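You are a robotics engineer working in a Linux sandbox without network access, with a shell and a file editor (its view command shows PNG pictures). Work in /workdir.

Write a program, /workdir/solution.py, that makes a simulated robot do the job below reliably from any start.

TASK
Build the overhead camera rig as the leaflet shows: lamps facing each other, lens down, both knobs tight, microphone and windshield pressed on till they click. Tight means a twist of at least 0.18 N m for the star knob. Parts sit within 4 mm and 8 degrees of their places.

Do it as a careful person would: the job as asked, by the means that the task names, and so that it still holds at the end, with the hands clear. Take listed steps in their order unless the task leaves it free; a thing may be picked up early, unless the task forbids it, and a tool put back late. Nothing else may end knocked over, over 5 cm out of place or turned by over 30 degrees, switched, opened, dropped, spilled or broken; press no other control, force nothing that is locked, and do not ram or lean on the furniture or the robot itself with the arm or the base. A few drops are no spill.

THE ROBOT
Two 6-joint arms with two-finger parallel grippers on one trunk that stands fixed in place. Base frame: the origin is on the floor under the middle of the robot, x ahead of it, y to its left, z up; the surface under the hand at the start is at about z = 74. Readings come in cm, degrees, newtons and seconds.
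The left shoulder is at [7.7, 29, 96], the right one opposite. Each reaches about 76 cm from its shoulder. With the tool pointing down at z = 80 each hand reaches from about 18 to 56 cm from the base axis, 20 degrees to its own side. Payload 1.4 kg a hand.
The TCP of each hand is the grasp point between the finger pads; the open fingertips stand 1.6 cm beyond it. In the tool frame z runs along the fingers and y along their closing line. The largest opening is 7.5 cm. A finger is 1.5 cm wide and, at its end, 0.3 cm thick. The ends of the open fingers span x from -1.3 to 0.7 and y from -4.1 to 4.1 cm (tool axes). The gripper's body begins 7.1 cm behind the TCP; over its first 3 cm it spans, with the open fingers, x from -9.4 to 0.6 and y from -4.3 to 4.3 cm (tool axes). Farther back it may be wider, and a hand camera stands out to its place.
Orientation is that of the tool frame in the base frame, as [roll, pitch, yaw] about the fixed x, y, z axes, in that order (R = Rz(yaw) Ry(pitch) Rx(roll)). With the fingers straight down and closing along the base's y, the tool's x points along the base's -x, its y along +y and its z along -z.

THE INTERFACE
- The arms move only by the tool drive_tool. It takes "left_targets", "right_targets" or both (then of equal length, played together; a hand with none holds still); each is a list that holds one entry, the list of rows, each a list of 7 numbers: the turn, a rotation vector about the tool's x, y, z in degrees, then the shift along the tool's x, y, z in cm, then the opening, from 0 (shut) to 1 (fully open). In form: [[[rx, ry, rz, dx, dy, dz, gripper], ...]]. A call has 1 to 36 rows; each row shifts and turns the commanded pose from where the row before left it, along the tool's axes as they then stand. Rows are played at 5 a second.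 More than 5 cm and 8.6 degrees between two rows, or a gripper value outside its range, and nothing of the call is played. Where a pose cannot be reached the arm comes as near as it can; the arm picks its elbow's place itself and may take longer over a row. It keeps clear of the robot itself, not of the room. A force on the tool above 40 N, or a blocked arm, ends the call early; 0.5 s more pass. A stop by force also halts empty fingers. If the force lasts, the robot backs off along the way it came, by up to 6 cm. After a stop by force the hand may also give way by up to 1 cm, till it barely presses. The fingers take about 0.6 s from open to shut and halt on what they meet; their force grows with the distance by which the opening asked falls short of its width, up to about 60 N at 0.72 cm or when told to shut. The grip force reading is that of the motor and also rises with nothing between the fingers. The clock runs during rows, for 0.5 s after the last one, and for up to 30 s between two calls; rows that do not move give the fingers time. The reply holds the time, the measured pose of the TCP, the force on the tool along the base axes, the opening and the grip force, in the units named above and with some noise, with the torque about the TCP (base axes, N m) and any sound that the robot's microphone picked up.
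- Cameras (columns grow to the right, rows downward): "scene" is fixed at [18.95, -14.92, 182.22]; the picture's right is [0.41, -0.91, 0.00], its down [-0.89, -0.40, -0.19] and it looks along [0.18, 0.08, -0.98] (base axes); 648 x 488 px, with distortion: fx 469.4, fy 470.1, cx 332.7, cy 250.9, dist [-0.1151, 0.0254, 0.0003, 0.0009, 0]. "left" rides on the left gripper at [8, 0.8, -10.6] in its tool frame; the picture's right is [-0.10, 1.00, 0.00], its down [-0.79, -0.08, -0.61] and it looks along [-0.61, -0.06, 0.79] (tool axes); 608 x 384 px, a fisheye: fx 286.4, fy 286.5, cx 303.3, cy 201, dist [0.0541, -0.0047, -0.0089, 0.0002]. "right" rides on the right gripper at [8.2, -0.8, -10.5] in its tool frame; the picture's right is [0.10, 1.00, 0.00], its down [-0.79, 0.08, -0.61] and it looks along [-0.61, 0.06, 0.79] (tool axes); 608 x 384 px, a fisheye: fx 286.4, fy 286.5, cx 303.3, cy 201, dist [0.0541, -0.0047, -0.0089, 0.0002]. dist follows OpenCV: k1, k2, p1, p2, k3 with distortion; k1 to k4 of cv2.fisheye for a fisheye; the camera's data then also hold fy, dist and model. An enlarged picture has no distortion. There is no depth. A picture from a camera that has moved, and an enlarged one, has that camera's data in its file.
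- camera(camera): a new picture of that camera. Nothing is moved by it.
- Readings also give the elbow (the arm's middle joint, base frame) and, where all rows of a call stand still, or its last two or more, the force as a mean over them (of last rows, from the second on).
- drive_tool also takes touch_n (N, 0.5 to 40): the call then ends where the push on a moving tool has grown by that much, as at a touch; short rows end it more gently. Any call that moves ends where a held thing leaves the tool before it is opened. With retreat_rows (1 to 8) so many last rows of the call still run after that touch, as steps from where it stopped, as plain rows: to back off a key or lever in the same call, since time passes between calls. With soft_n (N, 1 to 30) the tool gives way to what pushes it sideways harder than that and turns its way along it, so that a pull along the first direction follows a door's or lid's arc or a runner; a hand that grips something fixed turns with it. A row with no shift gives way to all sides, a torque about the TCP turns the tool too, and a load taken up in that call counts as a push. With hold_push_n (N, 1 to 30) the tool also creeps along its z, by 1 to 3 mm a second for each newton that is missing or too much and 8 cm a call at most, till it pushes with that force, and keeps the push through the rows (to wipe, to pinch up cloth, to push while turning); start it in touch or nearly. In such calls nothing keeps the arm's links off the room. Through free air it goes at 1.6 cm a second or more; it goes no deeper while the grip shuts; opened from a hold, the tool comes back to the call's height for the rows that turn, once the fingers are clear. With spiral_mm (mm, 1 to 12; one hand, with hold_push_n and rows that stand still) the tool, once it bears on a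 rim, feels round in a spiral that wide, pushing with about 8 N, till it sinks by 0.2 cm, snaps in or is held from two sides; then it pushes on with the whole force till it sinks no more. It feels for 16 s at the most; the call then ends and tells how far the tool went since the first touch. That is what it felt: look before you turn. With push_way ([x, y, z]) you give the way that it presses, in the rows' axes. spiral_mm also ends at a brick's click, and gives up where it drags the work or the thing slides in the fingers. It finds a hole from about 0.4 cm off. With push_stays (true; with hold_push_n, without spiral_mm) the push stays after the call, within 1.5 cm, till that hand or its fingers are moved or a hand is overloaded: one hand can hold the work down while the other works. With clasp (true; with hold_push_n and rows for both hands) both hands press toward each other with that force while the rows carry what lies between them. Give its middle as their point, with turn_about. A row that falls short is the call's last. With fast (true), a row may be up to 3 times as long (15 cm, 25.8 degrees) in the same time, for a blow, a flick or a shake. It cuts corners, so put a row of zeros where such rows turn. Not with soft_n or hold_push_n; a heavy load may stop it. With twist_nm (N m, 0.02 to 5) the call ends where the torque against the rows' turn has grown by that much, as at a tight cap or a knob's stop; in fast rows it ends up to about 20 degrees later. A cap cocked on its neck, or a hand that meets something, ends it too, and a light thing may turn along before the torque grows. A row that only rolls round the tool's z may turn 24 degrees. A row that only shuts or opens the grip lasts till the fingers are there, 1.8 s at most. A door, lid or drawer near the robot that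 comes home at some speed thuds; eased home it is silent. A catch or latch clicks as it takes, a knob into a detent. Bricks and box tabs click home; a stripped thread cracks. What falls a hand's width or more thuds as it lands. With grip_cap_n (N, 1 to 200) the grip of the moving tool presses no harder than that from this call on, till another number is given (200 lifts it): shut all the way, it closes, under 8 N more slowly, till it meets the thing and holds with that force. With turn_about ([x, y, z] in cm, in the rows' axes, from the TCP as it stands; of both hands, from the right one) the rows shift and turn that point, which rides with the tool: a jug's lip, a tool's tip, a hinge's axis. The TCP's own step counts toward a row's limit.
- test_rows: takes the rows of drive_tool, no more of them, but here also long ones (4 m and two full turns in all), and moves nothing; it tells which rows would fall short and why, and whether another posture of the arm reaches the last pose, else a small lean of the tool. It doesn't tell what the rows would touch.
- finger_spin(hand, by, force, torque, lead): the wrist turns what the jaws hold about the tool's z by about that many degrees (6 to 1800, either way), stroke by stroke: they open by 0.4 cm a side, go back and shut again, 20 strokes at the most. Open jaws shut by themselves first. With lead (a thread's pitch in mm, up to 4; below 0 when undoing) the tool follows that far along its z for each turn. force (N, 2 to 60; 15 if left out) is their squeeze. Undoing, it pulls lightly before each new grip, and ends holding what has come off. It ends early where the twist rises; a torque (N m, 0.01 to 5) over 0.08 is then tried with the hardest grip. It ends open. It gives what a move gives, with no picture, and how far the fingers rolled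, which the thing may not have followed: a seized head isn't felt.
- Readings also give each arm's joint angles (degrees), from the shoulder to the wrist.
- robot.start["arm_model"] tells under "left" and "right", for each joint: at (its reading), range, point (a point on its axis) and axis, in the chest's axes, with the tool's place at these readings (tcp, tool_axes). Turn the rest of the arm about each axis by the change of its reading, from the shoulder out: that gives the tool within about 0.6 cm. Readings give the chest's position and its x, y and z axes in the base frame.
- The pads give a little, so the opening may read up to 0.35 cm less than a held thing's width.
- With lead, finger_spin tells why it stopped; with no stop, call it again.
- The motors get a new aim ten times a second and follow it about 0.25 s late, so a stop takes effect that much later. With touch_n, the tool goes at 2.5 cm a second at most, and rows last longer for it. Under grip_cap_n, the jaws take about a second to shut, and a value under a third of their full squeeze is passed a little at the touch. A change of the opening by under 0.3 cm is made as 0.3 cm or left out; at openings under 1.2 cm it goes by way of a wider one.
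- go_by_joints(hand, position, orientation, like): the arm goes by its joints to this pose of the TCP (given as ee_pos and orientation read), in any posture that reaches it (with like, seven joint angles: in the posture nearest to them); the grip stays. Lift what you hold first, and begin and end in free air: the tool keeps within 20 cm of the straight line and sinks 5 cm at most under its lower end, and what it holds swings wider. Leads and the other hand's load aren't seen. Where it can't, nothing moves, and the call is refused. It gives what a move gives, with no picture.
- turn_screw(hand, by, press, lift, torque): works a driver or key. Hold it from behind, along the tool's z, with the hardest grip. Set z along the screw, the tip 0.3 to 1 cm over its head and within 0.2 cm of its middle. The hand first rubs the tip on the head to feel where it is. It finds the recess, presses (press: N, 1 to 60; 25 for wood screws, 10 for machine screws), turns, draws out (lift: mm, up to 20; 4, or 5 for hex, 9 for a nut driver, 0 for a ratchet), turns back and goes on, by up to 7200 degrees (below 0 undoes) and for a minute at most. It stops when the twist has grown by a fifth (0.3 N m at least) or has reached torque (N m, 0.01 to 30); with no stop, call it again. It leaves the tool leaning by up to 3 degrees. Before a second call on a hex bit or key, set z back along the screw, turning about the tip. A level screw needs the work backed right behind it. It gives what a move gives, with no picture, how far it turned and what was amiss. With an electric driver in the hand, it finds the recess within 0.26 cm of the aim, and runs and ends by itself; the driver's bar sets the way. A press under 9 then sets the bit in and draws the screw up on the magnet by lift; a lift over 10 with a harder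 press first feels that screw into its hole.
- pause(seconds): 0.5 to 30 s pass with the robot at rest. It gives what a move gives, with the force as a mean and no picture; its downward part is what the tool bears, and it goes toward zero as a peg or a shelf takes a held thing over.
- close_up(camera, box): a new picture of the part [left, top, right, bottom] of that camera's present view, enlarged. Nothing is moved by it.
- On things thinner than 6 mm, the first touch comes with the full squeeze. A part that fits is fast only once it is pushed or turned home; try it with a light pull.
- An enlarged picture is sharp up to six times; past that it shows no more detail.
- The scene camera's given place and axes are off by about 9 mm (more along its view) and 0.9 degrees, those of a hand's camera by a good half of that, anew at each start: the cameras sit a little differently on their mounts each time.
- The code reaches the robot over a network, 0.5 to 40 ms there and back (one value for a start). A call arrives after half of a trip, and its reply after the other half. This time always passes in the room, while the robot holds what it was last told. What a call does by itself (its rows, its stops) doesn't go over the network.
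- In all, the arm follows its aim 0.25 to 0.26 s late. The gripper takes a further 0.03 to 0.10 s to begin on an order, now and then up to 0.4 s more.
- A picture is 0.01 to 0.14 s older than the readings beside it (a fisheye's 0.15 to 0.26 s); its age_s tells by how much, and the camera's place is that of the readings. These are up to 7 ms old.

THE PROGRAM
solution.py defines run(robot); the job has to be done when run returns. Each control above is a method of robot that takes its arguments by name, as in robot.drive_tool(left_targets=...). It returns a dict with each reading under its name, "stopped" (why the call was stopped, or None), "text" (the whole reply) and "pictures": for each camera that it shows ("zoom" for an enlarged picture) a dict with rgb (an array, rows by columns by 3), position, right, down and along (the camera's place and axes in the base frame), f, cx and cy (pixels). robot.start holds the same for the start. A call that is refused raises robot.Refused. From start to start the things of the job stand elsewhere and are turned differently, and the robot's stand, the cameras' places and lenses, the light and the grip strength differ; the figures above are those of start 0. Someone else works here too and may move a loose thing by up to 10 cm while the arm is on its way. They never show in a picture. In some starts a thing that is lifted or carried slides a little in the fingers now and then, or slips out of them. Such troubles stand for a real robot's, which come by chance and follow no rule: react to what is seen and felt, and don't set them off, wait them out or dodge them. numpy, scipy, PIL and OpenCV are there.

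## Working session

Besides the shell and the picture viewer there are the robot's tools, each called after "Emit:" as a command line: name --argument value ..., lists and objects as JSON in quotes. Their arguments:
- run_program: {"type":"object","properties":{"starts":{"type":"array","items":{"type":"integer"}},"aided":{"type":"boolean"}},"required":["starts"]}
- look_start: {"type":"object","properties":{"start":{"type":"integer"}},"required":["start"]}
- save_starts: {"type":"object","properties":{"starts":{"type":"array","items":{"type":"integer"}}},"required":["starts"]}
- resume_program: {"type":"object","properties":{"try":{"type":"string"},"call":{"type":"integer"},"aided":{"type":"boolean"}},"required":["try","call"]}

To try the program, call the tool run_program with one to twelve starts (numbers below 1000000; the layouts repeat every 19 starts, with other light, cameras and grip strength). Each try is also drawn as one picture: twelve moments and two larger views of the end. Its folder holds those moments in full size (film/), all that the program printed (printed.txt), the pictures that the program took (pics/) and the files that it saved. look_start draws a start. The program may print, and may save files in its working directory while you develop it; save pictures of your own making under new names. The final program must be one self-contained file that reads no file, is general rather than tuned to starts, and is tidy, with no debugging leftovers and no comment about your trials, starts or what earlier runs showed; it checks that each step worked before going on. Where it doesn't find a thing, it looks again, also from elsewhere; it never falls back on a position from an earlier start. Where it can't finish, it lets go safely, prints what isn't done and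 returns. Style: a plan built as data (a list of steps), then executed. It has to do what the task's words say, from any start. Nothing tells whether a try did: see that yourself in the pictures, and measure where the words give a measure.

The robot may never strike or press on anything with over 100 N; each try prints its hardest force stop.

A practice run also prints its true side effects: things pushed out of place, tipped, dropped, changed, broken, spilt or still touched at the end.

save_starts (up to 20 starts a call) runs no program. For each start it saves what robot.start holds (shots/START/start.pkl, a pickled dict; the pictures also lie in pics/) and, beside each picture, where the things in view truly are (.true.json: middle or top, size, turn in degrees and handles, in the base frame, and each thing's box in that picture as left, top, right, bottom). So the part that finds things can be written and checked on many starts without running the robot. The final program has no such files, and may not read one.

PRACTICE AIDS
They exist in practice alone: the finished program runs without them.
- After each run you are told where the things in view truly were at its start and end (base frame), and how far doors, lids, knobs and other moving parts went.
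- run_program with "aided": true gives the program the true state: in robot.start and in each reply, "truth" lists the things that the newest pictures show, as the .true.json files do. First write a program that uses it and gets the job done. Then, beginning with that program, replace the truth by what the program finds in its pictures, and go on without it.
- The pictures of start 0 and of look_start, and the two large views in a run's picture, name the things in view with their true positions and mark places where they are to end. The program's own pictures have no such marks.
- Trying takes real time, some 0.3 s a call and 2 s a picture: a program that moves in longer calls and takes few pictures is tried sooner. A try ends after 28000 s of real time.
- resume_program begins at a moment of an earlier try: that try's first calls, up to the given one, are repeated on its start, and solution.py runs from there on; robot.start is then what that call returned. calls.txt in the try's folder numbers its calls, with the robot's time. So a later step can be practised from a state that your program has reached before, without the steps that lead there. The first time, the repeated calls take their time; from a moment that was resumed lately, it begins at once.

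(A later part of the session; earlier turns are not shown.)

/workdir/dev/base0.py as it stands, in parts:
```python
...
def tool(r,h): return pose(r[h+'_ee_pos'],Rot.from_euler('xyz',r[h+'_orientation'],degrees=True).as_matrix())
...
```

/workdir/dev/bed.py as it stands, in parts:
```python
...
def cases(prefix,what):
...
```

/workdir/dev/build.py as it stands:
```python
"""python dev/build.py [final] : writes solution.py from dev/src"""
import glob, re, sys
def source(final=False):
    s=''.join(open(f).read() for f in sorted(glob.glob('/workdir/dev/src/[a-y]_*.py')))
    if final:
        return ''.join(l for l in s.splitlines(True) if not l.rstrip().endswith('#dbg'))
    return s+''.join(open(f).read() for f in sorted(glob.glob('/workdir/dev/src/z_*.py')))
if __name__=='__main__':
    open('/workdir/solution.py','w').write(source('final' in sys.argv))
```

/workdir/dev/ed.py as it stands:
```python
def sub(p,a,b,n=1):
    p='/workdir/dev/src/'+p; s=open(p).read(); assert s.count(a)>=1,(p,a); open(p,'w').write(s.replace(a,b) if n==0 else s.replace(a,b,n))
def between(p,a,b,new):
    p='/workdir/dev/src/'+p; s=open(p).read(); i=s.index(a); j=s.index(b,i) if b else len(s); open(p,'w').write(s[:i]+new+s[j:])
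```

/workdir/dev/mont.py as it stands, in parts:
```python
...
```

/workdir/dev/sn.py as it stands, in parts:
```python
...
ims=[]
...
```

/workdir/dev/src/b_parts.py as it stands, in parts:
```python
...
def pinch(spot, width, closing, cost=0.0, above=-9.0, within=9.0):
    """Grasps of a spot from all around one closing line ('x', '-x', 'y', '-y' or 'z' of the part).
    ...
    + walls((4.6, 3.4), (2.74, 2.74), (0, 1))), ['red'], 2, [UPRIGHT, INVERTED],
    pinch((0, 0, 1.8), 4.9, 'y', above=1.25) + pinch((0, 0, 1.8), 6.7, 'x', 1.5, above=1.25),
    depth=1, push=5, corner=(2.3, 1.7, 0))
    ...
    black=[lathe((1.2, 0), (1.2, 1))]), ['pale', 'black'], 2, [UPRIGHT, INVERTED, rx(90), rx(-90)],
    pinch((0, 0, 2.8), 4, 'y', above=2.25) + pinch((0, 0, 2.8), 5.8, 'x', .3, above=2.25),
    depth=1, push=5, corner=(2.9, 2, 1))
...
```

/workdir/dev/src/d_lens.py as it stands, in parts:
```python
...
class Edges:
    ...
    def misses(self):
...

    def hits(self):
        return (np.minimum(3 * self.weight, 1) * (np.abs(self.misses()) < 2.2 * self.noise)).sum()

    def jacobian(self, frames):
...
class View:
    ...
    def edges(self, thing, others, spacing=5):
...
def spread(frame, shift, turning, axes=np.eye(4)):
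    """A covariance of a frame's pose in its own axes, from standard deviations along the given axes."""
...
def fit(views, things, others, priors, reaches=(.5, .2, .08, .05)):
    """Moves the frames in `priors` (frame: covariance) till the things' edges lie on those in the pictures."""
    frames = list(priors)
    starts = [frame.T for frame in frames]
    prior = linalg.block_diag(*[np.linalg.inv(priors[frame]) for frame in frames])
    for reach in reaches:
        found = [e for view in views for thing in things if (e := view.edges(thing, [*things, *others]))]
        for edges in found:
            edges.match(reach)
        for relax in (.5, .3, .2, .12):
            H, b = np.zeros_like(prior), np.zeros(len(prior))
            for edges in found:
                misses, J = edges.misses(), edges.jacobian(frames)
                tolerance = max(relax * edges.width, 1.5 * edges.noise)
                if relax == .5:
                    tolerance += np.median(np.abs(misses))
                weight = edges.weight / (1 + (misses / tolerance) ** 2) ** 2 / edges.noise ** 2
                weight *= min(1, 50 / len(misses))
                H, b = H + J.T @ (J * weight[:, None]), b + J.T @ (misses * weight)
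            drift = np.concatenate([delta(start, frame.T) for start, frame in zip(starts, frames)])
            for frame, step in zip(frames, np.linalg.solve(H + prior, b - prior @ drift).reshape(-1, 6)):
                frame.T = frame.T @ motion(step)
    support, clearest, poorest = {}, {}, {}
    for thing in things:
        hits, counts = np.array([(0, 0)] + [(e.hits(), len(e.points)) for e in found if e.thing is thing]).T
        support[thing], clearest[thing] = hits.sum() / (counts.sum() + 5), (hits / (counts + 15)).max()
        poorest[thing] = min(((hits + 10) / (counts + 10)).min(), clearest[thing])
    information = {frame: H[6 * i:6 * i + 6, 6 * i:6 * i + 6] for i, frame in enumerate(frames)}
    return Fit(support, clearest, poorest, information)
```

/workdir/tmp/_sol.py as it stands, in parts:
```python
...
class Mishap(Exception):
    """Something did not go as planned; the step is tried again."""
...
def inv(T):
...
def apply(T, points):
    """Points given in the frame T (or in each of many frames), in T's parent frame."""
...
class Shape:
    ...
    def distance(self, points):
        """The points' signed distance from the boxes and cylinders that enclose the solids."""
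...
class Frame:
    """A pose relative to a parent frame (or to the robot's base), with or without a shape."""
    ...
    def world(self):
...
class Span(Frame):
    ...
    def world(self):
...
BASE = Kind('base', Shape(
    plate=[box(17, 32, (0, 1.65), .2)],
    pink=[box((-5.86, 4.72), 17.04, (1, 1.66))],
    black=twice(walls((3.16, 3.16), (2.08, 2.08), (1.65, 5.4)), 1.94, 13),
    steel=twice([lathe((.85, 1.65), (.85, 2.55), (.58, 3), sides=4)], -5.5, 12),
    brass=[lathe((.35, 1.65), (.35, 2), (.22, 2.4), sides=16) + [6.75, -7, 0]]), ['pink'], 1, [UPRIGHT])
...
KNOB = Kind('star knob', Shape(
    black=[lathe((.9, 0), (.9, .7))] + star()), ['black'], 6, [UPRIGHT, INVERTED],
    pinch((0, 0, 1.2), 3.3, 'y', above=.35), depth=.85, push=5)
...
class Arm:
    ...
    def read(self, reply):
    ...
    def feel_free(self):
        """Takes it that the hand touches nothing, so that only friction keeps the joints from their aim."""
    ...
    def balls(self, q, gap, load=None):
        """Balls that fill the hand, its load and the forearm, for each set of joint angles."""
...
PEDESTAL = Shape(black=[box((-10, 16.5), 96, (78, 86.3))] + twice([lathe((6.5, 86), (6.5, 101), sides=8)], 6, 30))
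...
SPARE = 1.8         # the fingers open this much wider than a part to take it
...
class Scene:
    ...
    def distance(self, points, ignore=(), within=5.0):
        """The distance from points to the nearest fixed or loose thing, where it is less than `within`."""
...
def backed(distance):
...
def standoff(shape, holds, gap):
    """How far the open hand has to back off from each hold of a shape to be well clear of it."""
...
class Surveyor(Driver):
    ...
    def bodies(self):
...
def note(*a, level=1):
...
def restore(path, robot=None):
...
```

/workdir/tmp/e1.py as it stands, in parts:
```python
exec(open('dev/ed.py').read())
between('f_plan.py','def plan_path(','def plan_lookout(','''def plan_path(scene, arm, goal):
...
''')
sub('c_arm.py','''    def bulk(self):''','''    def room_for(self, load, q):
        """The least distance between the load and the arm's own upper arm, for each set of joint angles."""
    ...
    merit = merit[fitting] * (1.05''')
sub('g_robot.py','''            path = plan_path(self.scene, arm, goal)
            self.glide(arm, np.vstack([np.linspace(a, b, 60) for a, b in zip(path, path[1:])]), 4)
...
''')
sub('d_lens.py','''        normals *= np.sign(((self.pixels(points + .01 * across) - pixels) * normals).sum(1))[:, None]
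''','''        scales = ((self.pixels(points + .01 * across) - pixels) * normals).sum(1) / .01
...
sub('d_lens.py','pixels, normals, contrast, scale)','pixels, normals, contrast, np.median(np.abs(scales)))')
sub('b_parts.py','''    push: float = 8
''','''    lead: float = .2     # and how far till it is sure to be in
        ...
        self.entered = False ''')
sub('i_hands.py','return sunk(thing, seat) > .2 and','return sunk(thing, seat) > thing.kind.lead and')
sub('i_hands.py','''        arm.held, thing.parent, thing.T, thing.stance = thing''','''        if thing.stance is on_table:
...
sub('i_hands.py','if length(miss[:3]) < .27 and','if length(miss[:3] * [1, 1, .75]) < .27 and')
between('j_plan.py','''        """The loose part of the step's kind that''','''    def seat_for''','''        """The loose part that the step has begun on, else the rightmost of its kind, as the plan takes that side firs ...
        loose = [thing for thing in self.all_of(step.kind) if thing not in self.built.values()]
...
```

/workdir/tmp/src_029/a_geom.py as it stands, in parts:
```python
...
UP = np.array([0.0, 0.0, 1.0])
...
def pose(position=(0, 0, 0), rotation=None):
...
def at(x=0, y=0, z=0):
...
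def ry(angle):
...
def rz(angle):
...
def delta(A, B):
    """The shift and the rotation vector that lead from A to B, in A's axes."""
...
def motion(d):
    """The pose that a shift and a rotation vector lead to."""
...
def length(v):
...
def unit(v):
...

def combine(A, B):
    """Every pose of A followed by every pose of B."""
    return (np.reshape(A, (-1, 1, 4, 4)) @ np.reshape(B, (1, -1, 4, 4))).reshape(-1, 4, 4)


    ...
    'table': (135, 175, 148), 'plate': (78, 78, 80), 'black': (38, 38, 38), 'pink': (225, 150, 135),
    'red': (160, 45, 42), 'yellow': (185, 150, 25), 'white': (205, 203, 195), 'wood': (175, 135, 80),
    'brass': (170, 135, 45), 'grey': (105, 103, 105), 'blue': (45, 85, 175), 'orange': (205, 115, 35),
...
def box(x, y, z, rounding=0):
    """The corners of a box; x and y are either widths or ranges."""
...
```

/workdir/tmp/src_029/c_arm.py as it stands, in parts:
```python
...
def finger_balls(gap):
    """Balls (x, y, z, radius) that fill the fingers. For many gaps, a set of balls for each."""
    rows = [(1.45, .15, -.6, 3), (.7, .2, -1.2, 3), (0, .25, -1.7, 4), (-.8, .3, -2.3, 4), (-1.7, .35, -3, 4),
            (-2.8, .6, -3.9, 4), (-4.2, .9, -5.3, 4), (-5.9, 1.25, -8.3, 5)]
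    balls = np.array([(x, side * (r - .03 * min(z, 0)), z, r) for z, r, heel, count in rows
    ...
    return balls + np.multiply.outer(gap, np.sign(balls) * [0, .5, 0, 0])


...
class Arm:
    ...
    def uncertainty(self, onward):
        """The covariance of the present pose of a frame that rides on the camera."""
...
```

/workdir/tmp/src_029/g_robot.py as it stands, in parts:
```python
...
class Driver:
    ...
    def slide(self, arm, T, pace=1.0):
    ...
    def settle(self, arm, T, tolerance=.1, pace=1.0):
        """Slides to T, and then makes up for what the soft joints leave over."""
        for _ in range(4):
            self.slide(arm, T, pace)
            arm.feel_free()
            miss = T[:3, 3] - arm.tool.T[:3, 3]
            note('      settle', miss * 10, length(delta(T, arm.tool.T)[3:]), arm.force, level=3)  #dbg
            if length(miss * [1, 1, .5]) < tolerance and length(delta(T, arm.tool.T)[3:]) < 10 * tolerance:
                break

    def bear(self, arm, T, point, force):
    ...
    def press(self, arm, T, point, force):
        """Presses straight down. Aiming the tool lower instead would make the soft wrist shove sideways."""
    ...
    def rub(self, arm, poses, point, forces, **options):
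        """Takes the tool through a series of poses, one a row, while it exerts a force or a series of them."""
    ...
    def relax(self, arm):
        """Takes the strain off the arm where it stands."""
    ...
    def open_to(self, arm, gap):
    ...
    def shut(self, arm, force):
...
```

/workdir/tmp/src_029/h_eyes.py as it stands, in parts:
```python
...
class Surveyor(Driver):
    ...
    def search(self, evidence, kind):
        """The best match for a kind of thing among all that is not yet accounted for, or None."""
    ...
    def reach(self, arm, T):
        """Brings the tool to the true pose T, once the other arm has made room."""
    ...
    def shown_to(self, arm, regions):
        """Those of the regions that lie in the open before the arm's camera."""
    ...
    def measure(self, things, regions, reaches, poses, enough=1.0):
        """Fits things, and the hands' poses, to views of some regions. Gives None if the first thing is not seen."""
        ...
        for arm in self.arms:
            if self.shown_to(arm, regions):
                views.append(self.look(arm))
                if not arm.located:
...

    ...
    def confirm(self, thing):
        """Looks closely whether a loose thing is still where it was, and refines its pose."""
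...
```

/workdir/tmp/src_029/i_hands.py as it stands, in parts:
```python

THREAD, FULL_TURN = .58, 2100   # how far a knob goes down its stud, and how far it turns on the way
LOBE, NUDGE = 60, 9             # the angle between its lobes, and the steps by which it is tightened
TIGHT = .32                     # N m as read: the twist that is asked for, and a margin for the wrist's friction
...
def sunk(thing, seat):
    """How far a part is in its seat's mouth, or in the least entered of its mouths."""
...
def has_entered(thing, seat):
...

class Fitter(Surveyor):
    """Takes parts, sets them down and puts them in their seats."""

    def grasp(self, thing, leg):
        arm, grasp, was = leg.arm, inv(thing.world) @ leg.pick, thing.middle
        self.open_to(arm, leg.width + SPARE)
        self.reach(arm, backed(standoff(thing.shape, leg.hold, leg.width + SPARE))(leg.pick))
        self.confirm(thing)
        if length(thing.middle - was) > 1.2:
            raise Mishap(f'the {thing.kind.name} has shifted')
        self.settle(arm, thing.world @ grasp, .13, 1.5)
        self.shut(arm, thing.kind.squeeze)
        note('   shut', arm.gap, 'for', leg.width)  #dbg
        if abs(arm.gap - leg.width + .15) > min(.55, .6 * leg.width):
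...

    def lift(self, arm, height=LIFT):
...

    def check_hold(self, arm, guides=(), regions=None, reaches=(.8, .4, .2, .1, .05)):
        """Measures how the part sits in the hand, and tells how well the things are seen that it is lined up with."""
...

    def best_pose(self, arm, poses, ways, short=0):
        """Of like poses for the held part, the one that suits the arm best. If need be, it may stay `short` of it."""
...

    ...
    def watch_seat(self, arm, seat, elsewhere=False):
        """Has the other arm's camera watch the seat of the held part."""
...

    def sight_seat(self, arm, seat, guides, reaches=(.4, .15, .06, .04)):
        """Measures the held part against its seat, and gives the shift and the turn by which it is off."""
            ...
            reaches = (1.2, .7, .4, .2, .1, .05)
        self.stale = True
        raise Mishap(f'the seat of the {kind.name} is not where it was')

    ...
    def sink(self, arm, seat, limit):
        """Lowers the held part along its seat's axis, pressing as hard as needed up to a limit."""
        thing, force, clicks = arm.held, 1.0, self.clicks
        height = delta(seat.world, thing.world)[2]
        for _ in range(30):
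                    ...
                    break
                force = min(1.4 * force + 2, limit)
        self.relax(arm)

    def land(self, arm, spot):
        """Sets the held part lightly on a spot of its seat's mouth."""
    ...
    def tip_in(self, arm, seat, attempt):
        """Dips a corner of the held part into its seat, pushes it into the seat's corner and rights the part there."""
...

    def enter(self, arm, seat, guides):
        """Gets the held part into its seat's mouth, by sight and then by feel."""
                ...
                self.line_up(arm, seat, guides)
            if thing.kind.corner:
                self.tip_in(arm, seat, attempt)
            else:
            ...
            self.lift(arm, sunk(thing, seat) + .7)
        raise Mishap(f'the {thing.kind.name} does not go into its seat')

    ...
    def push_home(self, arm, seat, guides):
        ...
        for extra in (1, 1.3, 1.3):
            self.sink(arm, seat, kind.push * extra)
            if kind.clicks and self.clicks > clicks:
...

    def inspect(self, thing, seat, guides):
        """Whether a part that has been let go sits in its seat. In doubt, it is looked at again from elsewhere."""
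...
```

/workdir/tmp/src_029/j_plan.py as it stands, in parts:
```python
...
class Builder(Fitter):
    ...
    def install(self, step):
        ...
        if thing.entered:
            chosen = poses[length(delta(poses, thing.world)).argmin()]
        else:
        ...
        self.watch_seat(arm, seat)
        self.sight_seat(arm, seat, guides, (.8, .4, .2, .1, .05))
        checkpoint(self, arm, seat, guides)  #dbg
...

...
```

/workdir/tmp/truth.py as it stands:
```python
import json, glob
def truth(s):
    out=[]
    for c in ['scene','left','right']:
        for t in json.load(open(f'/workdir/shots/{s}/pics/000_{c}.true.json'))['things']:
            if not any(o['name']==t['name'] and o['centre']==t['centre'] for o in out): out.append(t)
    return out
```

View /workdir/tmp/sn.png

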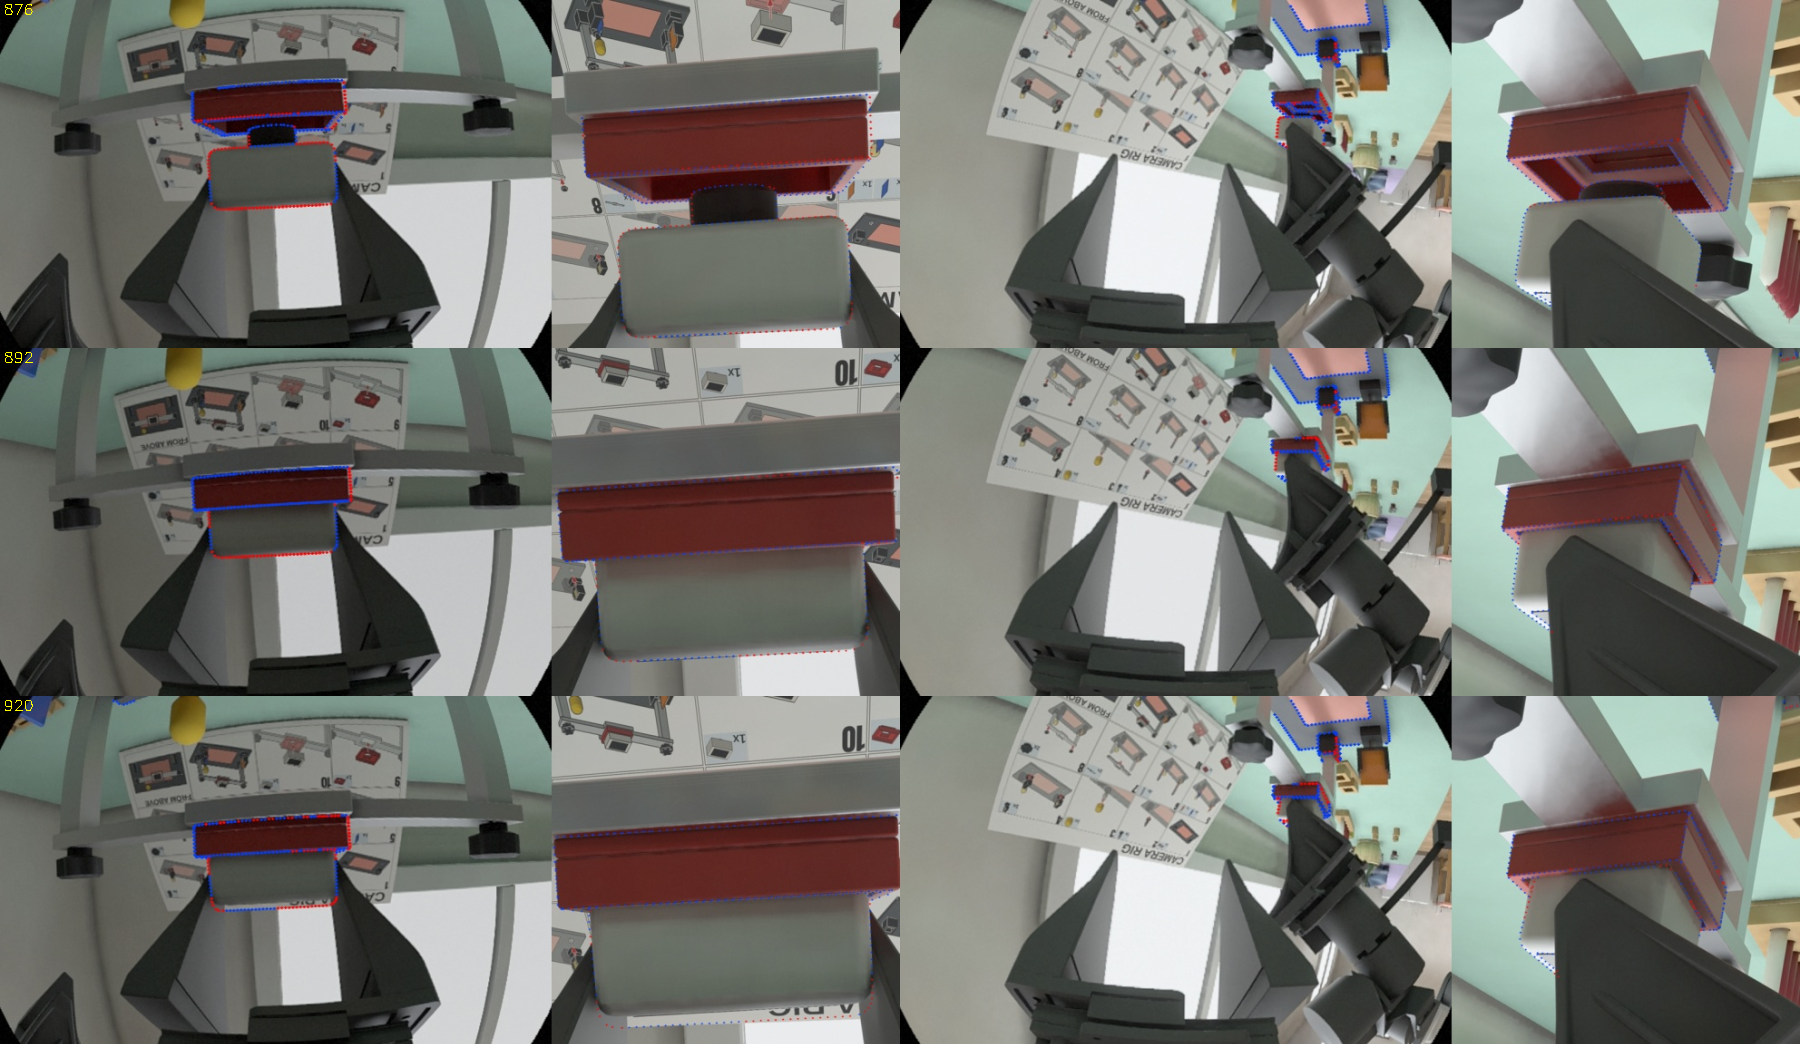

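```bash
cd /workdir && grep -E "^\[(52[5-9]|53[0-9]|54[01]) " runs/029_start121/log.txt | cut -c1-220; grep -E "^\[(46[5-9]|47[0-9]) " runs/029_start126/log.txt | grep -v lash| cut -c1-160;  grep -E "^\[(15[45][0-9]) " runs/029_start131/log.txt | cut -c1-200; python dev/sn.py 029_start121 529 535 -w 1400
```

```text
[525 557s]    measure cross bar [0.9  0.83] 0.9 moved [ 0.06  0.05  0.01 -0.   -0.01 -0.11] right [-0.26  0.18  0.25 -0.06 -0.17 -0.1 ]
[525 557s]    leg right 3.89 width 5.5 lean 10.04 10.0 hold [0.07 0.   1.86] via None
[528 562s]    locate right 0.88 [-0.06 -0.04  0.18  0.33 -0.12  0.13]
[529 562s]    measure cross bar [0.92 0.84] 0.91 moved [-0.05 -0.09 -0.   -0.01 -0.03  0.08] right [-0.01 -0.01  0.04  0.07  0.01  0.02]
[530 564s]       settle [ -8.15  -7.76 -34.62] 3.31 [-9.3 -3.7 23.7]
[531 565s]    >> stopped in row 4 (right hand): the force on the tool passed its limit at 47 N (the readings are from after the stop); the commanded pose is now the measured one
[531 565s] MISHAP the arm was stopped: stopped in row 4 (right hand): the force on the tool passed its limit at 47 N (the readings are from after the stop); the commanded pose is now the measured one
[531 565s]    checkpoint
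[532 567s]    lookout right 523 1.17 1.0 25.84
[534 570s]    locate right 0.71 [-0.05  0.12  0.01  0.08 -0.12 -0.21]
[535 570s]    measure cross bar [0.9  0.88] 0.9 moved [ 0.04  0.06  0.   -0.04 -0.01 -0.  ] right [ 0.03 -0.02  0.02  0.01 -0.04  0.01]
[535 570s]    leg right 3.89 width 5.5 lean 9.99 10.0 hold [0.07 0.   1.86] via None
[538 575s]    locate right 0.89 [-0.03 -0.04  0.18  0.32 -0.17  0.19]
[539 575s]    measure cross bar [0.91 0.84] 0.91 moved [-0.04 -0.06 -0.   -0.01 -0.02  0.01] right [-0.   -0.02  0.07  0.11 -0.02  0.01]
[540 577s]       settle [ 0.84  0.66 -0.84] 0.38 [-0.1  0.4  0.7]
[541 578s]    shut 5.56 for 5.5
[467 460s]    measure post [0.9  0.95] 0.87 moved [ 0.01 -0.01 -0.03 -0.02  0.08 -0.06] left [ 0.02 -0.02  0.01 -0.02 -0.02  0.02] right [-0.02 -0.    0.01 -0.0
[468 462s]      sink 1.0 [-0.33  0.1   3.55  0.06  0.21 -0.04] [ 1.5 -0.5  5.3]
[469 463s]      sink 3.4 [-0.24  0.15  3.53  0.3   0.26  0.05] [-0.6  0.9  3.8]
[470 464s]      sink 6.76 [-0.19  0.2   3.59  0.34  0.27 -0.11] [-2.1  0.8  6.7]
[471 465s]      sink 10 [-0.19  0.17  3.63  0.4   0.17 -0.16] [-0.1 -0.4 11.5]
[476 467s]    measure post [0.89 0.95] 0.89 moved [-0.01 -0.    0.03 -0.05 -0.03  0.01] left [-0.02 -0.06 -0.05  0.1  -0.02  0.03] right [ 0.   -0.    0.   -0.0
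[476 467s]    sunk [-0.5   0.22  3.58  0.37  0.56 -0.17] 0
[477 468s] MISHAP the post does not go home
[477 468s]    checkpoint
[477 468s]    best pose 0.9
[479 472s]    lookout right 578 1.06 1.0 31.35
[1541 1949s]    measure camera [0.7  0.91 0.76] 0.7 moved [ 0.01  0.09 -0.    0.03 -0.05  0.3 ] left [-0.04  0.06 -0.04 -0.09 -0.01 -0.12] right [-0.02  0.04  0.02  0.05  0.05  0.05]
[1541 1949s]       lash left [ 44.08  50.43  44.35  46.58 118.98  38.58] [-0.02  0.2   0.3   0.3  -0.31 -0.15] [-13.5   31.4  -10.63  19.19  39.99  -3.73] [0.   0.   1.38 0.01 0.   0.  ]
[1542 1951s]      sink 1.0 [ 0.08 -0.03  0.14 -0.04 -0.33  0.08] [-0.5  0.3 -0.1]
[1543 1952s]      sink 3.4 [ 0.06 -0.14  0.11 -0.35 -0.13 -0.34] [-2.8  1.8  0.2]
[1544 1954s]      sink 5 [ 0.15  0.01  0.13  0.19 -0.35  0.  ] [ 1.3 -2.6  4. ]
[1550 1956s]    measure camera [0.69 0.92 0.77] 0.69 moved [-0.    0.02 -0.   -0.06  0.05  0.19] left [ 0.03 -0.01  0.02 -0.02  0.    0.02] right [-0.01 -0.01 -0.02  0.    0.03  0.02]
[1550 1956s]       lash left [ 44.17  49.64  45.27  45.72 119.23  37.85] [ 0.03  0.03 -0.17 -0.06 -0.04  0.05] [-11.32  35.56 -10.49  17.16  42.81  -3.42] [0. 0. 0. 0. 0. 0.]
[1550 1956s]    sunk [ 0.05 -0.05  0.45 -0.04 -0.33  0.47] 0
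[1551 1958s]      sink 1.0 [-0.03 -0.14  0.06 -0.06 -0.08  0.06] [-2.4  2.8 -1.6]
[1552 1960s]      sink 3.4 [ 0.01 -0.03  0.02  0.09 -0.24  0.09] [-2.2  1.4  0.7]
[1558 1962s]    measure camera [0.76 0.92 0.76] 0.73 moved [-0.02 -0.11  0.01 -0.08  0.01 -0.5 ] left [-0.08  0.08  0.12 -0.14  0.   -0.  ] right [ 0.02 -0.02  0.02 -0.04 -0.04 -0.03]
[1558 1962s]       lash left [ 44.29  49.32  44.95  45.73 119.33  37.43] [-0.03 -0.1   0.3  -0.3   0.04  0.02] [-24.17  67.09 -60.94  39.39  46.81 -11.63] [ 0.    0.    1.42 -0.08  0.    0.  ]
[1558 1962s]    sunk [ 0.06  0.06  0.97  0.51 -0.1   0.09] 0
```

View /workdir/tmp/sn.png

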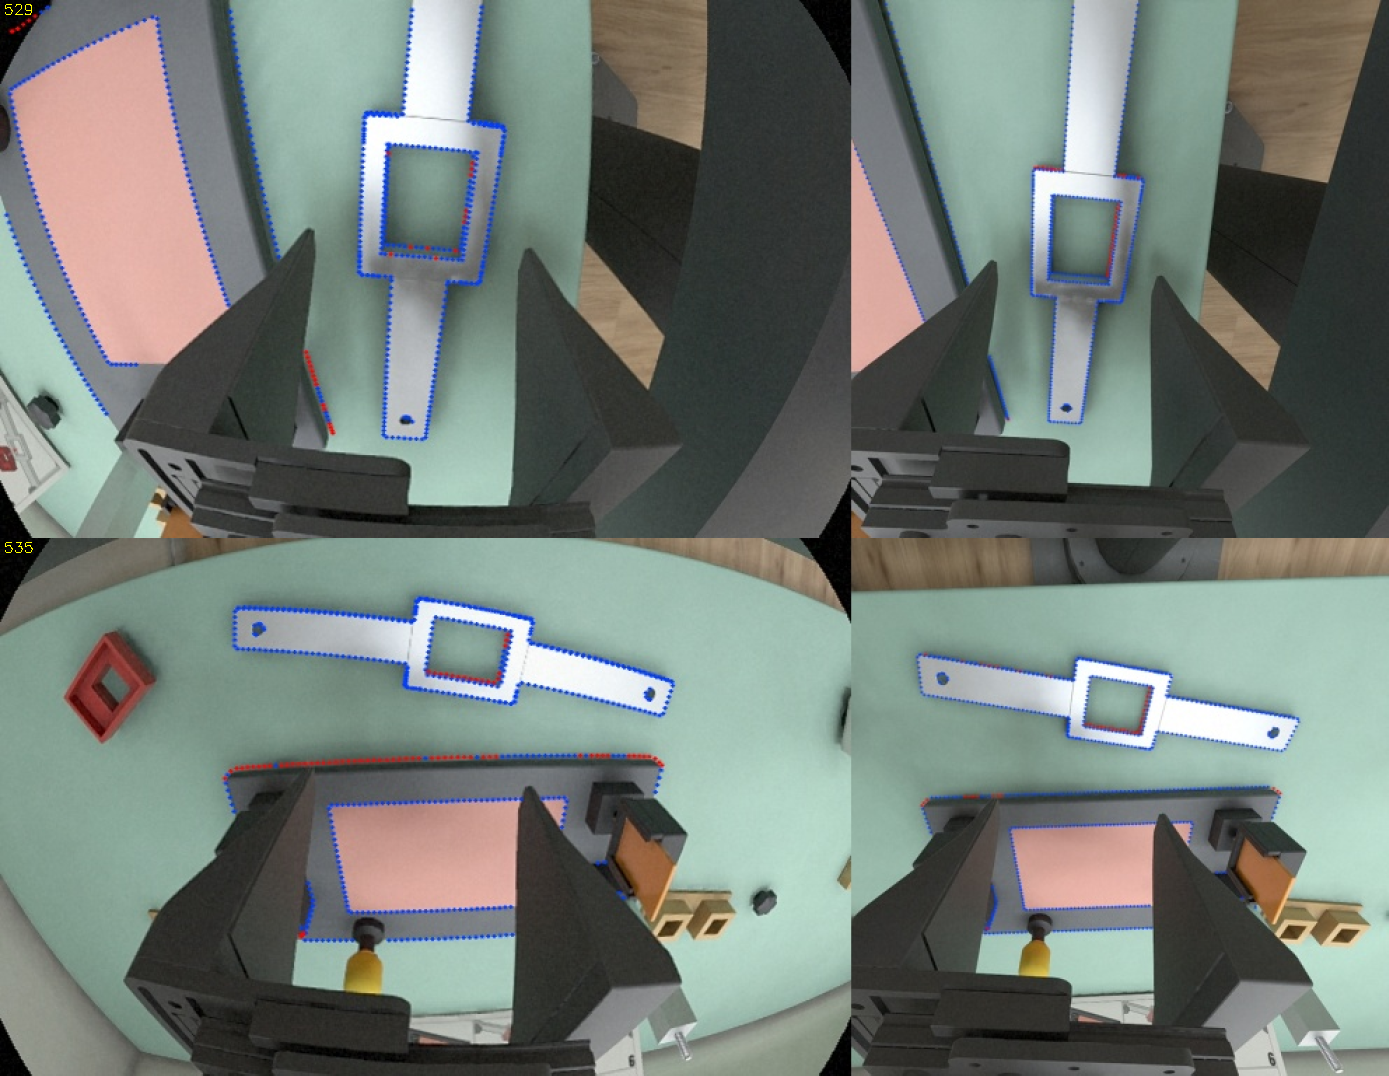

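```bash
cd /workdir && export OMP_NUM_THREADS=1 && cat > tmp/u11.py <<'E'
exec(open('/workdir/dev/lib.py').read())
b,*_=restore('runs/029_start121/cp_531.pkl'); arm=b.arms[1]
print(arm.q,arm.tool.T,arm.gap)
B=arm.balls(arm.q,arm.gap)
for t in b.scene.things+[Frame(np.eye(4),None,PEDESTAL)]:
    d=t.shape.distance(apply(inv(t.world),B[:,:3]))-B[:,3]; i=d.argmin()
    if d[i]<4: print(getattr(t,'kind',BASE).name,t.world[:3,3],round(d[i],2),i,len(B),apply(inv(arm.tool.T),B[i,:3]),B[i,3],'top in tool',apply(inv(arm.tool.T)@t.world,[0,0,t.shape.high[2]]))
print(arm.strain)
E
python tmp/u11.py
```

```text
[ 53.11  32.56 109.82  46.56  96.99 -26.17] [[-0.18 -0.98  0.04 26.78]
 [-0.97  0.17 -0.19 -9.33]
 [ 0.18 -0.07 -0.98 79.66]
 [ 0.    0.    0.    1.  ]] 7.28
base [ 41.94 -10.69  74.  ] 3.75 1 87 [-0.6  -3.79  1.45] 0.15 top in tool [ -1.45 -15.11   1.12]
cross bar [26.11 -9.75 74.  ] 2.73 0 87 [-0.6   3.79  1.45] 0.15 top in tool [-0.3   0.92  4.62]
lamp [36.35  1.23 75.67] 0.22 53 87 [-8.3  -5.07 -5.9 ] 1.25 top in tool [-11.21  -7.97  -5.51]
orange filter [36.36  0.41 80.  ] 0.55 53 87 [-8.3  -5.07 -5.9 ] 1.25 top in tool [-10.05  -8.28  -7.45]
base [0. 0. 0.] 3.86 60 87 [-0.3   5.07 -5.9 ] 1.25 top in tool [ -0.43  26.35 -23.76]
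[0. 0. 0. 0. 0. 0.]
```

```bash
cd /workdir && export OMP_NUM_THREADS=1 && python - <<'E'
exec(open('dev/ed.py').read())
sub('d_lens.py',"        return (np.minimum(3 * self.weight, 1) * (np.abs(self.misses()) < 2.2 * self.noise)).sum()\n",
'''        return np.minimum(3 * self.weight, 1) * (np.abs(self.misses()) < 2.2 * self.noise)

    def weakest(self):
        """The share of hits among the edges of the direction that is borne out least."""
        N, slight = self.normals, 6 * np.eye(2)
        return linalg.eigvalsh(N.T * self.hits() @ N + slight, N.T @ N + slight)[0]
''')
between('d_lens.py',"        hits, counts = np.array([(0, 0)]","    information = {",'''        own = [edges for edges in found if edges.thing is thing]
        hits, counts = np.array([(0, 0)] + [(edges.hits().sum(), len(edges.points)) for edges in own]).T
        support[thing], clearest[thing] = hits.sum() / (counts.sum() + 5), (hits / (counts + 15)).max()
        poorest[thing] = min([clearest[thing]] + [edges.weakest() for edges in own])
''')
sub('a_geom.py',"'white': (205, 203, 195)","'white': (150, 160, 150)")
sub('b_parts.py',"pinch((0, 0, 2.8), 4, 'y', above=2.25) + pinch((0, 0, 2.8), 5.8, 'x', .3, above=2.25)","pinch((0, 0, 2.8), 4, 'y', above=2.4) + pinch((0, 0, 2.8), 5.8, 'x', .3, above=2.4)")
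sub('b_parts.py',"above=1.25","above=1.35",0)
sub('c_arm.py',"(-5.9, 1.25, -8.3, 5)","(-5.8, 1.55, -8.4, 5)")
E
cat > tmp/u7.py <<'E'
exec(open('/workdir/dev/bed.py').read())
rng=np.random.default_rng(0)
for what in sys.argv[1:]:
    G=[];Bd=[]
    for name,b,arm,seat,guides,V in cases('029',what):
        k=arm.held
        things=list(dict.fromkeys([k,*guides,b.rig]))
        priors={v.arm.tool:v.arm.uncertainty(inv(v.arm.camera.T)) for v in V}; priors.update({t:t.stance(t) for t in things if t.stance})
        def sup():
            r=fit(V,[k],b.bodies(),{k:spread(k,.001,.01)},(.05,)); return r.clearest[k],r.poorest[k]
        fit(V,things,b.bodies(),priors,(.4,.2,.1,.05)); T=k.T; G.append(sup())
        for i in range(3):
            k.T=motion(rng.normal(size=6)*[1,.1,1,2,25/max(1,k.shape.radius/3),2])@T
            fit(V,[k],b.bodies(),{k:k.stance(k)},(.8,.4,.2,.1,.05)); d=delta(T,k.T)
            if length(d[:3])>.4 or length(d[3:5])>6: Bd.append(sup())
        if len(G)>=14: break
    G=np.array(G); Bd=np.array(Bd)
    print(what,'good',np.sort(G[:,0])[:3],np.sort(G[:,1]),'bad',np.sort(Bd[:,0])[-3:],np.sort(Bd[:,1])[-6:])
E
python tmp/u7.py knob microphone lamp post bar > tmp/o1 & python tmp/u7.py camera cradle filter windshield; wait; cat tmp/o1
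```

```text
camera good [0.81 0.81 0.82] [0.72 0.76 0.77 0.77 0.78 0.81 0.82 0.82 0.84 0.86 0.88] bad [0.56 0.61 0.61] [0.25 0.26 0.29 0.29 0.31 0.47]
cradle good [0.87 0.89 0.9 ] [0.66 0.67 0.76 0.76 0.78 0.82 0.85 0.85] bad [0.54 0.61 0.73] [0.28 0.3  0.31 0.31 0.4  0.41]
filter good [0.74 0.78 0.78] [0.33 0.46 0.68 0.68 0.68 0.69 0.73 0.75 0.77 0.79 0.82 0.82 0.82 0.88] bad [0.71 0.71 0.77] [0.16 0.17 0.18 0.21 0.21 0.64]
windshield good [0.73 0.73 0.74] [0.48 0.73 0.74 0.75 0.76 0.76 0.77 0.8  0.81 0.81 0.82 0.83] bad [0.61 0.74 0.76] [0.41 0.45 0.48 0.5  0.55 0.61]
knob good [0.48 0.68 0.73] [0.33 0.47 0.68 0.71 0.71 0.74 0.75 0.77 0.77 0.78 0.78 0.8  0.81 0.82] bad [0.59 0.64 0.78] [0.36 0.37 0.41 0.42 0.44 0.5 ]
microphone good [0.68 0.71 0.75] [0.62 0.65 0.67 0.68 0.69 0.71 0.71 0.72 0.72 0.76 0.78 0.78] bad [0.44 0.56 0.56] [0.27 0.28 0.29 0.3  0.3  0.37]
lamp good [0.87 0.89 0.89] [0.65 0.68 0.68 0.69 0.7  0.72 0.75 0.75 0.76 0.78 0.79 0.79 0.82 0.85] bad [0.65 0.66 0.68] [0.37 0.38 0.4  0.41 0.42 0.5 ]
post good [0.85 0.85 0.85] [0.42 0.44 0.45 0.49 0.52 0.54 0.56 0.65 0.66 0.78 0.81 0.81 0.88 0.91] bad [0.82 0.84 0.85] [0.37 0.37 0.39 0.46 0.47 0.58]
bar good [0.84 0.87 0.89] [0.32 0.36 0.45 0.49 0.57 0.59 0.6  0.7  0.8  0.82 0.82] bad [0.7  0.73 0.81] [0.33 0.34 0.35 0.37 0.44 0.51]
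```

```bash
cd /workdir && export OMP_NUM_THREADS=1 && python - <<'E'
exec(open('dev/ed.py').read())
# settle guard
sub('g_robot.py','''            if length(miss * [1, 1, .5]) < tolerance and''','''            if length(miss) > 1.6:
                self.scene.shunned.append(T)
                raise Mishap('the hand has met something')
            if length(miss * [1, 1, .5]) < tolerance and''')
sub('g_robot.py','''            self.slide(arm, T, pace)
            arm.feel_free()
            miss = T[:3, 3] - arm.tool.T[:3, 3]
''','''            self.slide(arm, T, pace)
            if length(T[:3, 3] - arm.tool.T[:3, 3]) > 2:
                self.scene.shunned.append(T)
                raise Mishap('the hand has met something')
            arm.feel_free()
            miss = T[:3, 3] - arm.tool.T[:3, 3]
''')
sub('g_robot.py','''            if length(miss) > 1.6:
                self.scene.shunned.append(T)
                raise Mishap('the hand has met something')
''','')
E
python - <<'E'
import glob,re,numpy as np
M=[]
for d in sorted(glob.glob('/workdir/runs/02[89]*')):
    for c,v in re.findall(r'\[(\d+) \d+s\] +settle \[([^\]]*)\]',open(d+'/log.txt').read()):
        M.append((round(np.linalg.norm(np.array(v.split(),float)),1),d[-12:],c))
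M.sort(); print(len(M),np.percentile([m[0] for m in M],[50,90,99])); print([(float(a),b,c) for a,b,c in M[-25:]])
E
```

```text
3115 [ 1.9  4.5 14.4]
[(16.5, '029_start131', '738'), (16.6, '029_start131', '813'), (17.1, '029_start131', '784'), (17.3, '029_start131', '776'), (18.0, '029_start128', '1100'), (18.0, '029_start131', '850'), (18.2, '029_start128', '1101'), (18.3, '029_start128', '1099'), (18.3, '029_start131', '828'), (18.4, '029_start131', '792'), (18.5, '029_start131', '485'), (18.5, '029_start131', '858'), (19.2, '029_start131', '767'), (19.3, '029_start128', '1098'), (20.2, '029_start131', '484'), (20.2, '029_start131', '729'), (20.4, '029_start124', '786'), (20.5, '029_start131', '737'), (20.8, '029_start131', '745'), (20.9, '029_start131', '812'), (21.5, '029_start131', '483'), (21.7, '029_start131', '783'), (22.5, '029_start131', '775'), (24.0, '029_start131', '482'), (36.4, '029_start121', '530')]
```

```bash
cd /workdir && export OMP_NUM_THREADS=1 && python - <<'E'
import glob,re,numpy as np
M=[]
for d in sorted(glob.glob('/workdir/runs/02[89]*')):
    if re.search('131|124|128|117',d): continue
    for c,v in re.findall(r'\[(\d+) \d+s\] +settle \[([^\]]*)\]',open(d+'/log.txt').read()):
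        M.append((round(np.linalg.norm(np.array(v.split(),float)),1),d[-12:],c))
M.sort(); print(len(M),np.percentile([m[0] for m in M],[50,90,99])); print([(float(a),b,c) for a,b,c in M[-8:]])
exec(open('dev/ed.py').read())
sub('g_robot.py','arm.tool.T[:3, 3]) > 2:','arm.tool.T[:3, 3]) > 1.7:')
between('i_hands.py','    def grasp(self, thing, leg):','        self.shut(arm, thing.kind.squeeze)','''    def grasp(self, thing, leg):
        arm, grasp = leg.arm, inv(thing.world) @ leg.pick
        self.open_to(arm, leg.width + SPARE)
        self.reach(arm, backed(standoff(thing.shape, leg.hold, leg.width + SPARE))(leg.pick))
        self.confirm(thing)
        pick = nearest_pose(thing.world @ thing.kind.symmetries @ grasp, leg.pick)
        if length(delta(leg.pick, pick)[:3]) > 1.2 or length(delta(leg.pick, pick)[3:]) > 12:
            raise Mishap(f'the {thing.kind.name} has shifted')
        self.settle(arm, pick, .13, 1.5)
''')
sub('a_geom.py','def combine(A, B):','''def nearest_pose(poses, T):
    return poses[length(delta(poses, T)).argmin()]


def combine(A, B):''')
sub('j_plan.py','chosen = poses[length(delta(poses, thing.world)).argmin()]','chosen = nearest_pose(poses, thing.world)')
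between('i_hands.py','    def check_hold(','    def best_pose','''    def check_hold(self, arm, guides=(), regions=None, anew=True):
        """Measures how the part sits in the hand, and tells how well the things are seen that it is lined up with.

        When it is measured anew, it may have slid or swivelled a long way."""
        thing, sight, down = arm.held, unit(arm.camera.T[:3, 3]), -arm.tool.T[2, :3]
        things, regions = [thing, *guides], regions or [thing.region]
        starts = [pose(depth * sight) @ thing.T for depth in (0, .5, -.5, 1, -1)]
        starts += [pose(drop * down) @ ry(angle) @ thing.T for drop in (0, 1.2, 2.4, -1.2) for angle in (0, 15, -15, 30, -30)]
        result = None if anew else self.measure(things, regions, (.4, .15, .06, .04), starts[:5], enough=.4)
        if not result or result.poorest[thing] < .25:
            result = self.measure(things, regions, (1.2, .7, .4, .2, .1, .05), starts, enough=.62)
        if not result or arm.gap < .1:
            raise Mishap(f'the {thing.kind.name} is not seen in the hand')
        return min((result.clearest[guide] for guide in guides), default=1)

''')
between('i_hands.py','    def sight_seat(','        self.stale = True','''    def sight_seat(self, arm, seat, guides, anew=False):
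        """Measures the held part against its seat, and gives the shift and the turn by which it is off."""
        for needed in (.5, .4, .35):
            if self.check_hold(arm, guides, mouth_regions(arm.held, seat), anew or needed < .5) > needed:
                return delta(seat.world, arm.held.world)
            self.watch_seat(arm, seat, elsewhere=True)
''')
sub('i_hands.py','class Fitter(Surveyor):','''def mouth_regions(thing, seat):
    """What has to be seen to line a part up with its seat."""
    top = delta(seat.world, thing.world)[2] + min(thing.shape.high[2], 9)
    return [apply(seat.world @ at(x), box(6, 6, (thing.kind.depth - 2, top))) for x in thing.kind.mouths]


class Fitter(Surveyor):''')
sub('j_plan.py','self.sight_seat(arm, seat, guides, (.8, .4, .2, .1, .05))','self.sight_seat(arm, seat, guides, anew=True)')
sub('h_eyes.py','            if self.shown_to(arm, regions):\n                views.append','            if arm.held is thing or self.shown_to(arm, regions):\n                views.append')
sub('i_hands.py','    def enter(self, arm, seat, guides):','''    def catch(self, arm, spot, bar):
        """Gives the held knob a first turn on its stud, and tells by a light pull whether the thread has caught.

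        If it has, the knob either stays down or takes this end of the bar along."""
        knob, rest = arm.held, bar.T
        poses = spot.world @ at(z=THREAD) @ rz(np.linspace(0, -FIRST_TURN, 7)) @ inv(knob.T)
        self.rub(arm, poses, spot.world[:3, 3], -3 * UP)
        self.lift(arm, 1.2)
        end = delta(bar.world, spot.world)[0]
        tilted = rest @ at(-end) @ ry(-np.degrees([0, .4, .8, 1.2]) / (2 * end)) @ at(end)
        self.measure([bar, knob], mouth_regions(knob, spot), (.4, .15, .06, .04), tilted)
        gap, bar.T = delta(bar.world, knob.world)[2] - bar.shape.high[2], rest
        note('   pull', gap, delta(spot.world, knob.world), arm.force)  #dbg
        if gap < THREAD + .55:
            self.press(arm, poses[-1], spot.world[:3, 3], 3)
        return gap < THREAD + .55

    def enter(self, arm, seat, guides):''')
between('i_hands.py','''            if thing.kind.corner:
                self.tip_in''','        raise Mishap(f\'the {thing.kind.name} does not go into its seat\')','''            offset = apply(rz(137.5 * attempt), [.025 * attempt ** .5, 0, 0])[:2]
            spot = Frame(at(*offset - drift), seat)
            if thing.kind.corner:
                self.tip_in(arm, seat, attempt)
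            else:
                self.land(arm, spot)
            drift += .3 * (delta(seat.world, thing.world)[:2] - offset).clip(-.3, .3)
            note('     at', delta(seat.world, thing.world), arm.force, level=2)  #dbg
            if thing.kind is KNOB:
                thing.entered = self.catch(arm, spot, guides[-1])
            elif sunk(thing, seat) > .75 * thing.kind.lead:
                self.sight_seat(arm, seat, guides)
                thing.entered = has_entered(thing, seat)
            if thing.entered:
                thing.turned = FIRST_TURN
                return
            if sunk(thing, seat) > -.4:
                self.lift(arm, sunk(thing, seat) + .7)
''')
sub('i_hands.py','THREAD, FULL_TURN = .58, 2100   # how far a knob goes down its stud, and how far it turns on the way\n','THREAD, FULL_TURN = .6, 2160    # how far a knob goes down its stud, and how far it turns on the way\nFIRST_TURN = 45                 # by which its thread is made to catch\n')
sub('i_hands.py','''        """Lowers the held part along its seat's axis, pressing as hard as needed up to a limit."""''','''        """Lowers the held part along its seat's axis, pressing as hard as needed up to a limit.

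        Gives how far it comes up again as the arm is eased."""''')
sub('i_hands.py','''                force = min(1.4 * force + 2, limit)
        self.relax(arm)
''','''                force = min(1.4 * force + 2, limit)
        self.relax(arm)
        return max(delta(seat.world, thing.world)[2] - height, 0)
''')
between('i_hands.py','''            self.sink(arm, seat, kind.push * extra)''','    def inspect(','''            rebound = self.sink(arm, seat, kind.push * extra)
            if kind.clicks and self.clicks > clicks:
                return True
            miss = self.sight_seat(arm, seat, guides)
            note('   sunk', miss, rebound, self.clicks - clicks)  #dbg
            if sunk(thing, seat) < kind.depth / 2 and not has_entered(thing, seat):
                self.lift(arm, sunk(thing, seat) + 1)
                raise Mishap(f'the {kind.name} does not go home')
            if miss[2] - rebound < .2 and not kind.clicks:
                break
        return False

''')
E
sed -n '/def push_home/,/def inspect/p' dev/src/i_hands.py
```

```text
1994 [1.7 3.6 6.6]
[(7.7, '/028_start24', '630'), (8.3, '/028_start24', '73'), (8.5, '029_start122', '1034'), (9.5, '029_start122', '951'), (9.5, '029_start123', '214'), (10.0, '/028_start24', '629'), (10.3, '029_start114', '398'), (36.4, '029_start121', '530')]
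    def push_home(self, arm, seat, guides):
        """Pushes the held part down its seat, and tells whether it clicked."""
        thing, kind, clicks = arm.held, arm.held.kind, self.clicks
        for extra in (1, 1.3, 1.3):
            rebound = self.sink(arm, seat, kind.push * extra)
            if kind.clicks and self.clicks > clicks:
                return True
            miss = self.sight_seat(arm, seat, guides)
            note('   sunk', miss, rebound, self.clicks - clicks)  #dbg
            if sunk(thing, seat) < kind.depth / 2 and not has_entered(thing, seat):
                self.lift(arm, sunk(thing, seat) + 1)
                raise Mishap(f'the {kind.name} does not go home')
            if miss[2] - rebound < .2 and not kind.clicks:
                break
        return False

    def inspect(self, thing, seat, guides):
```

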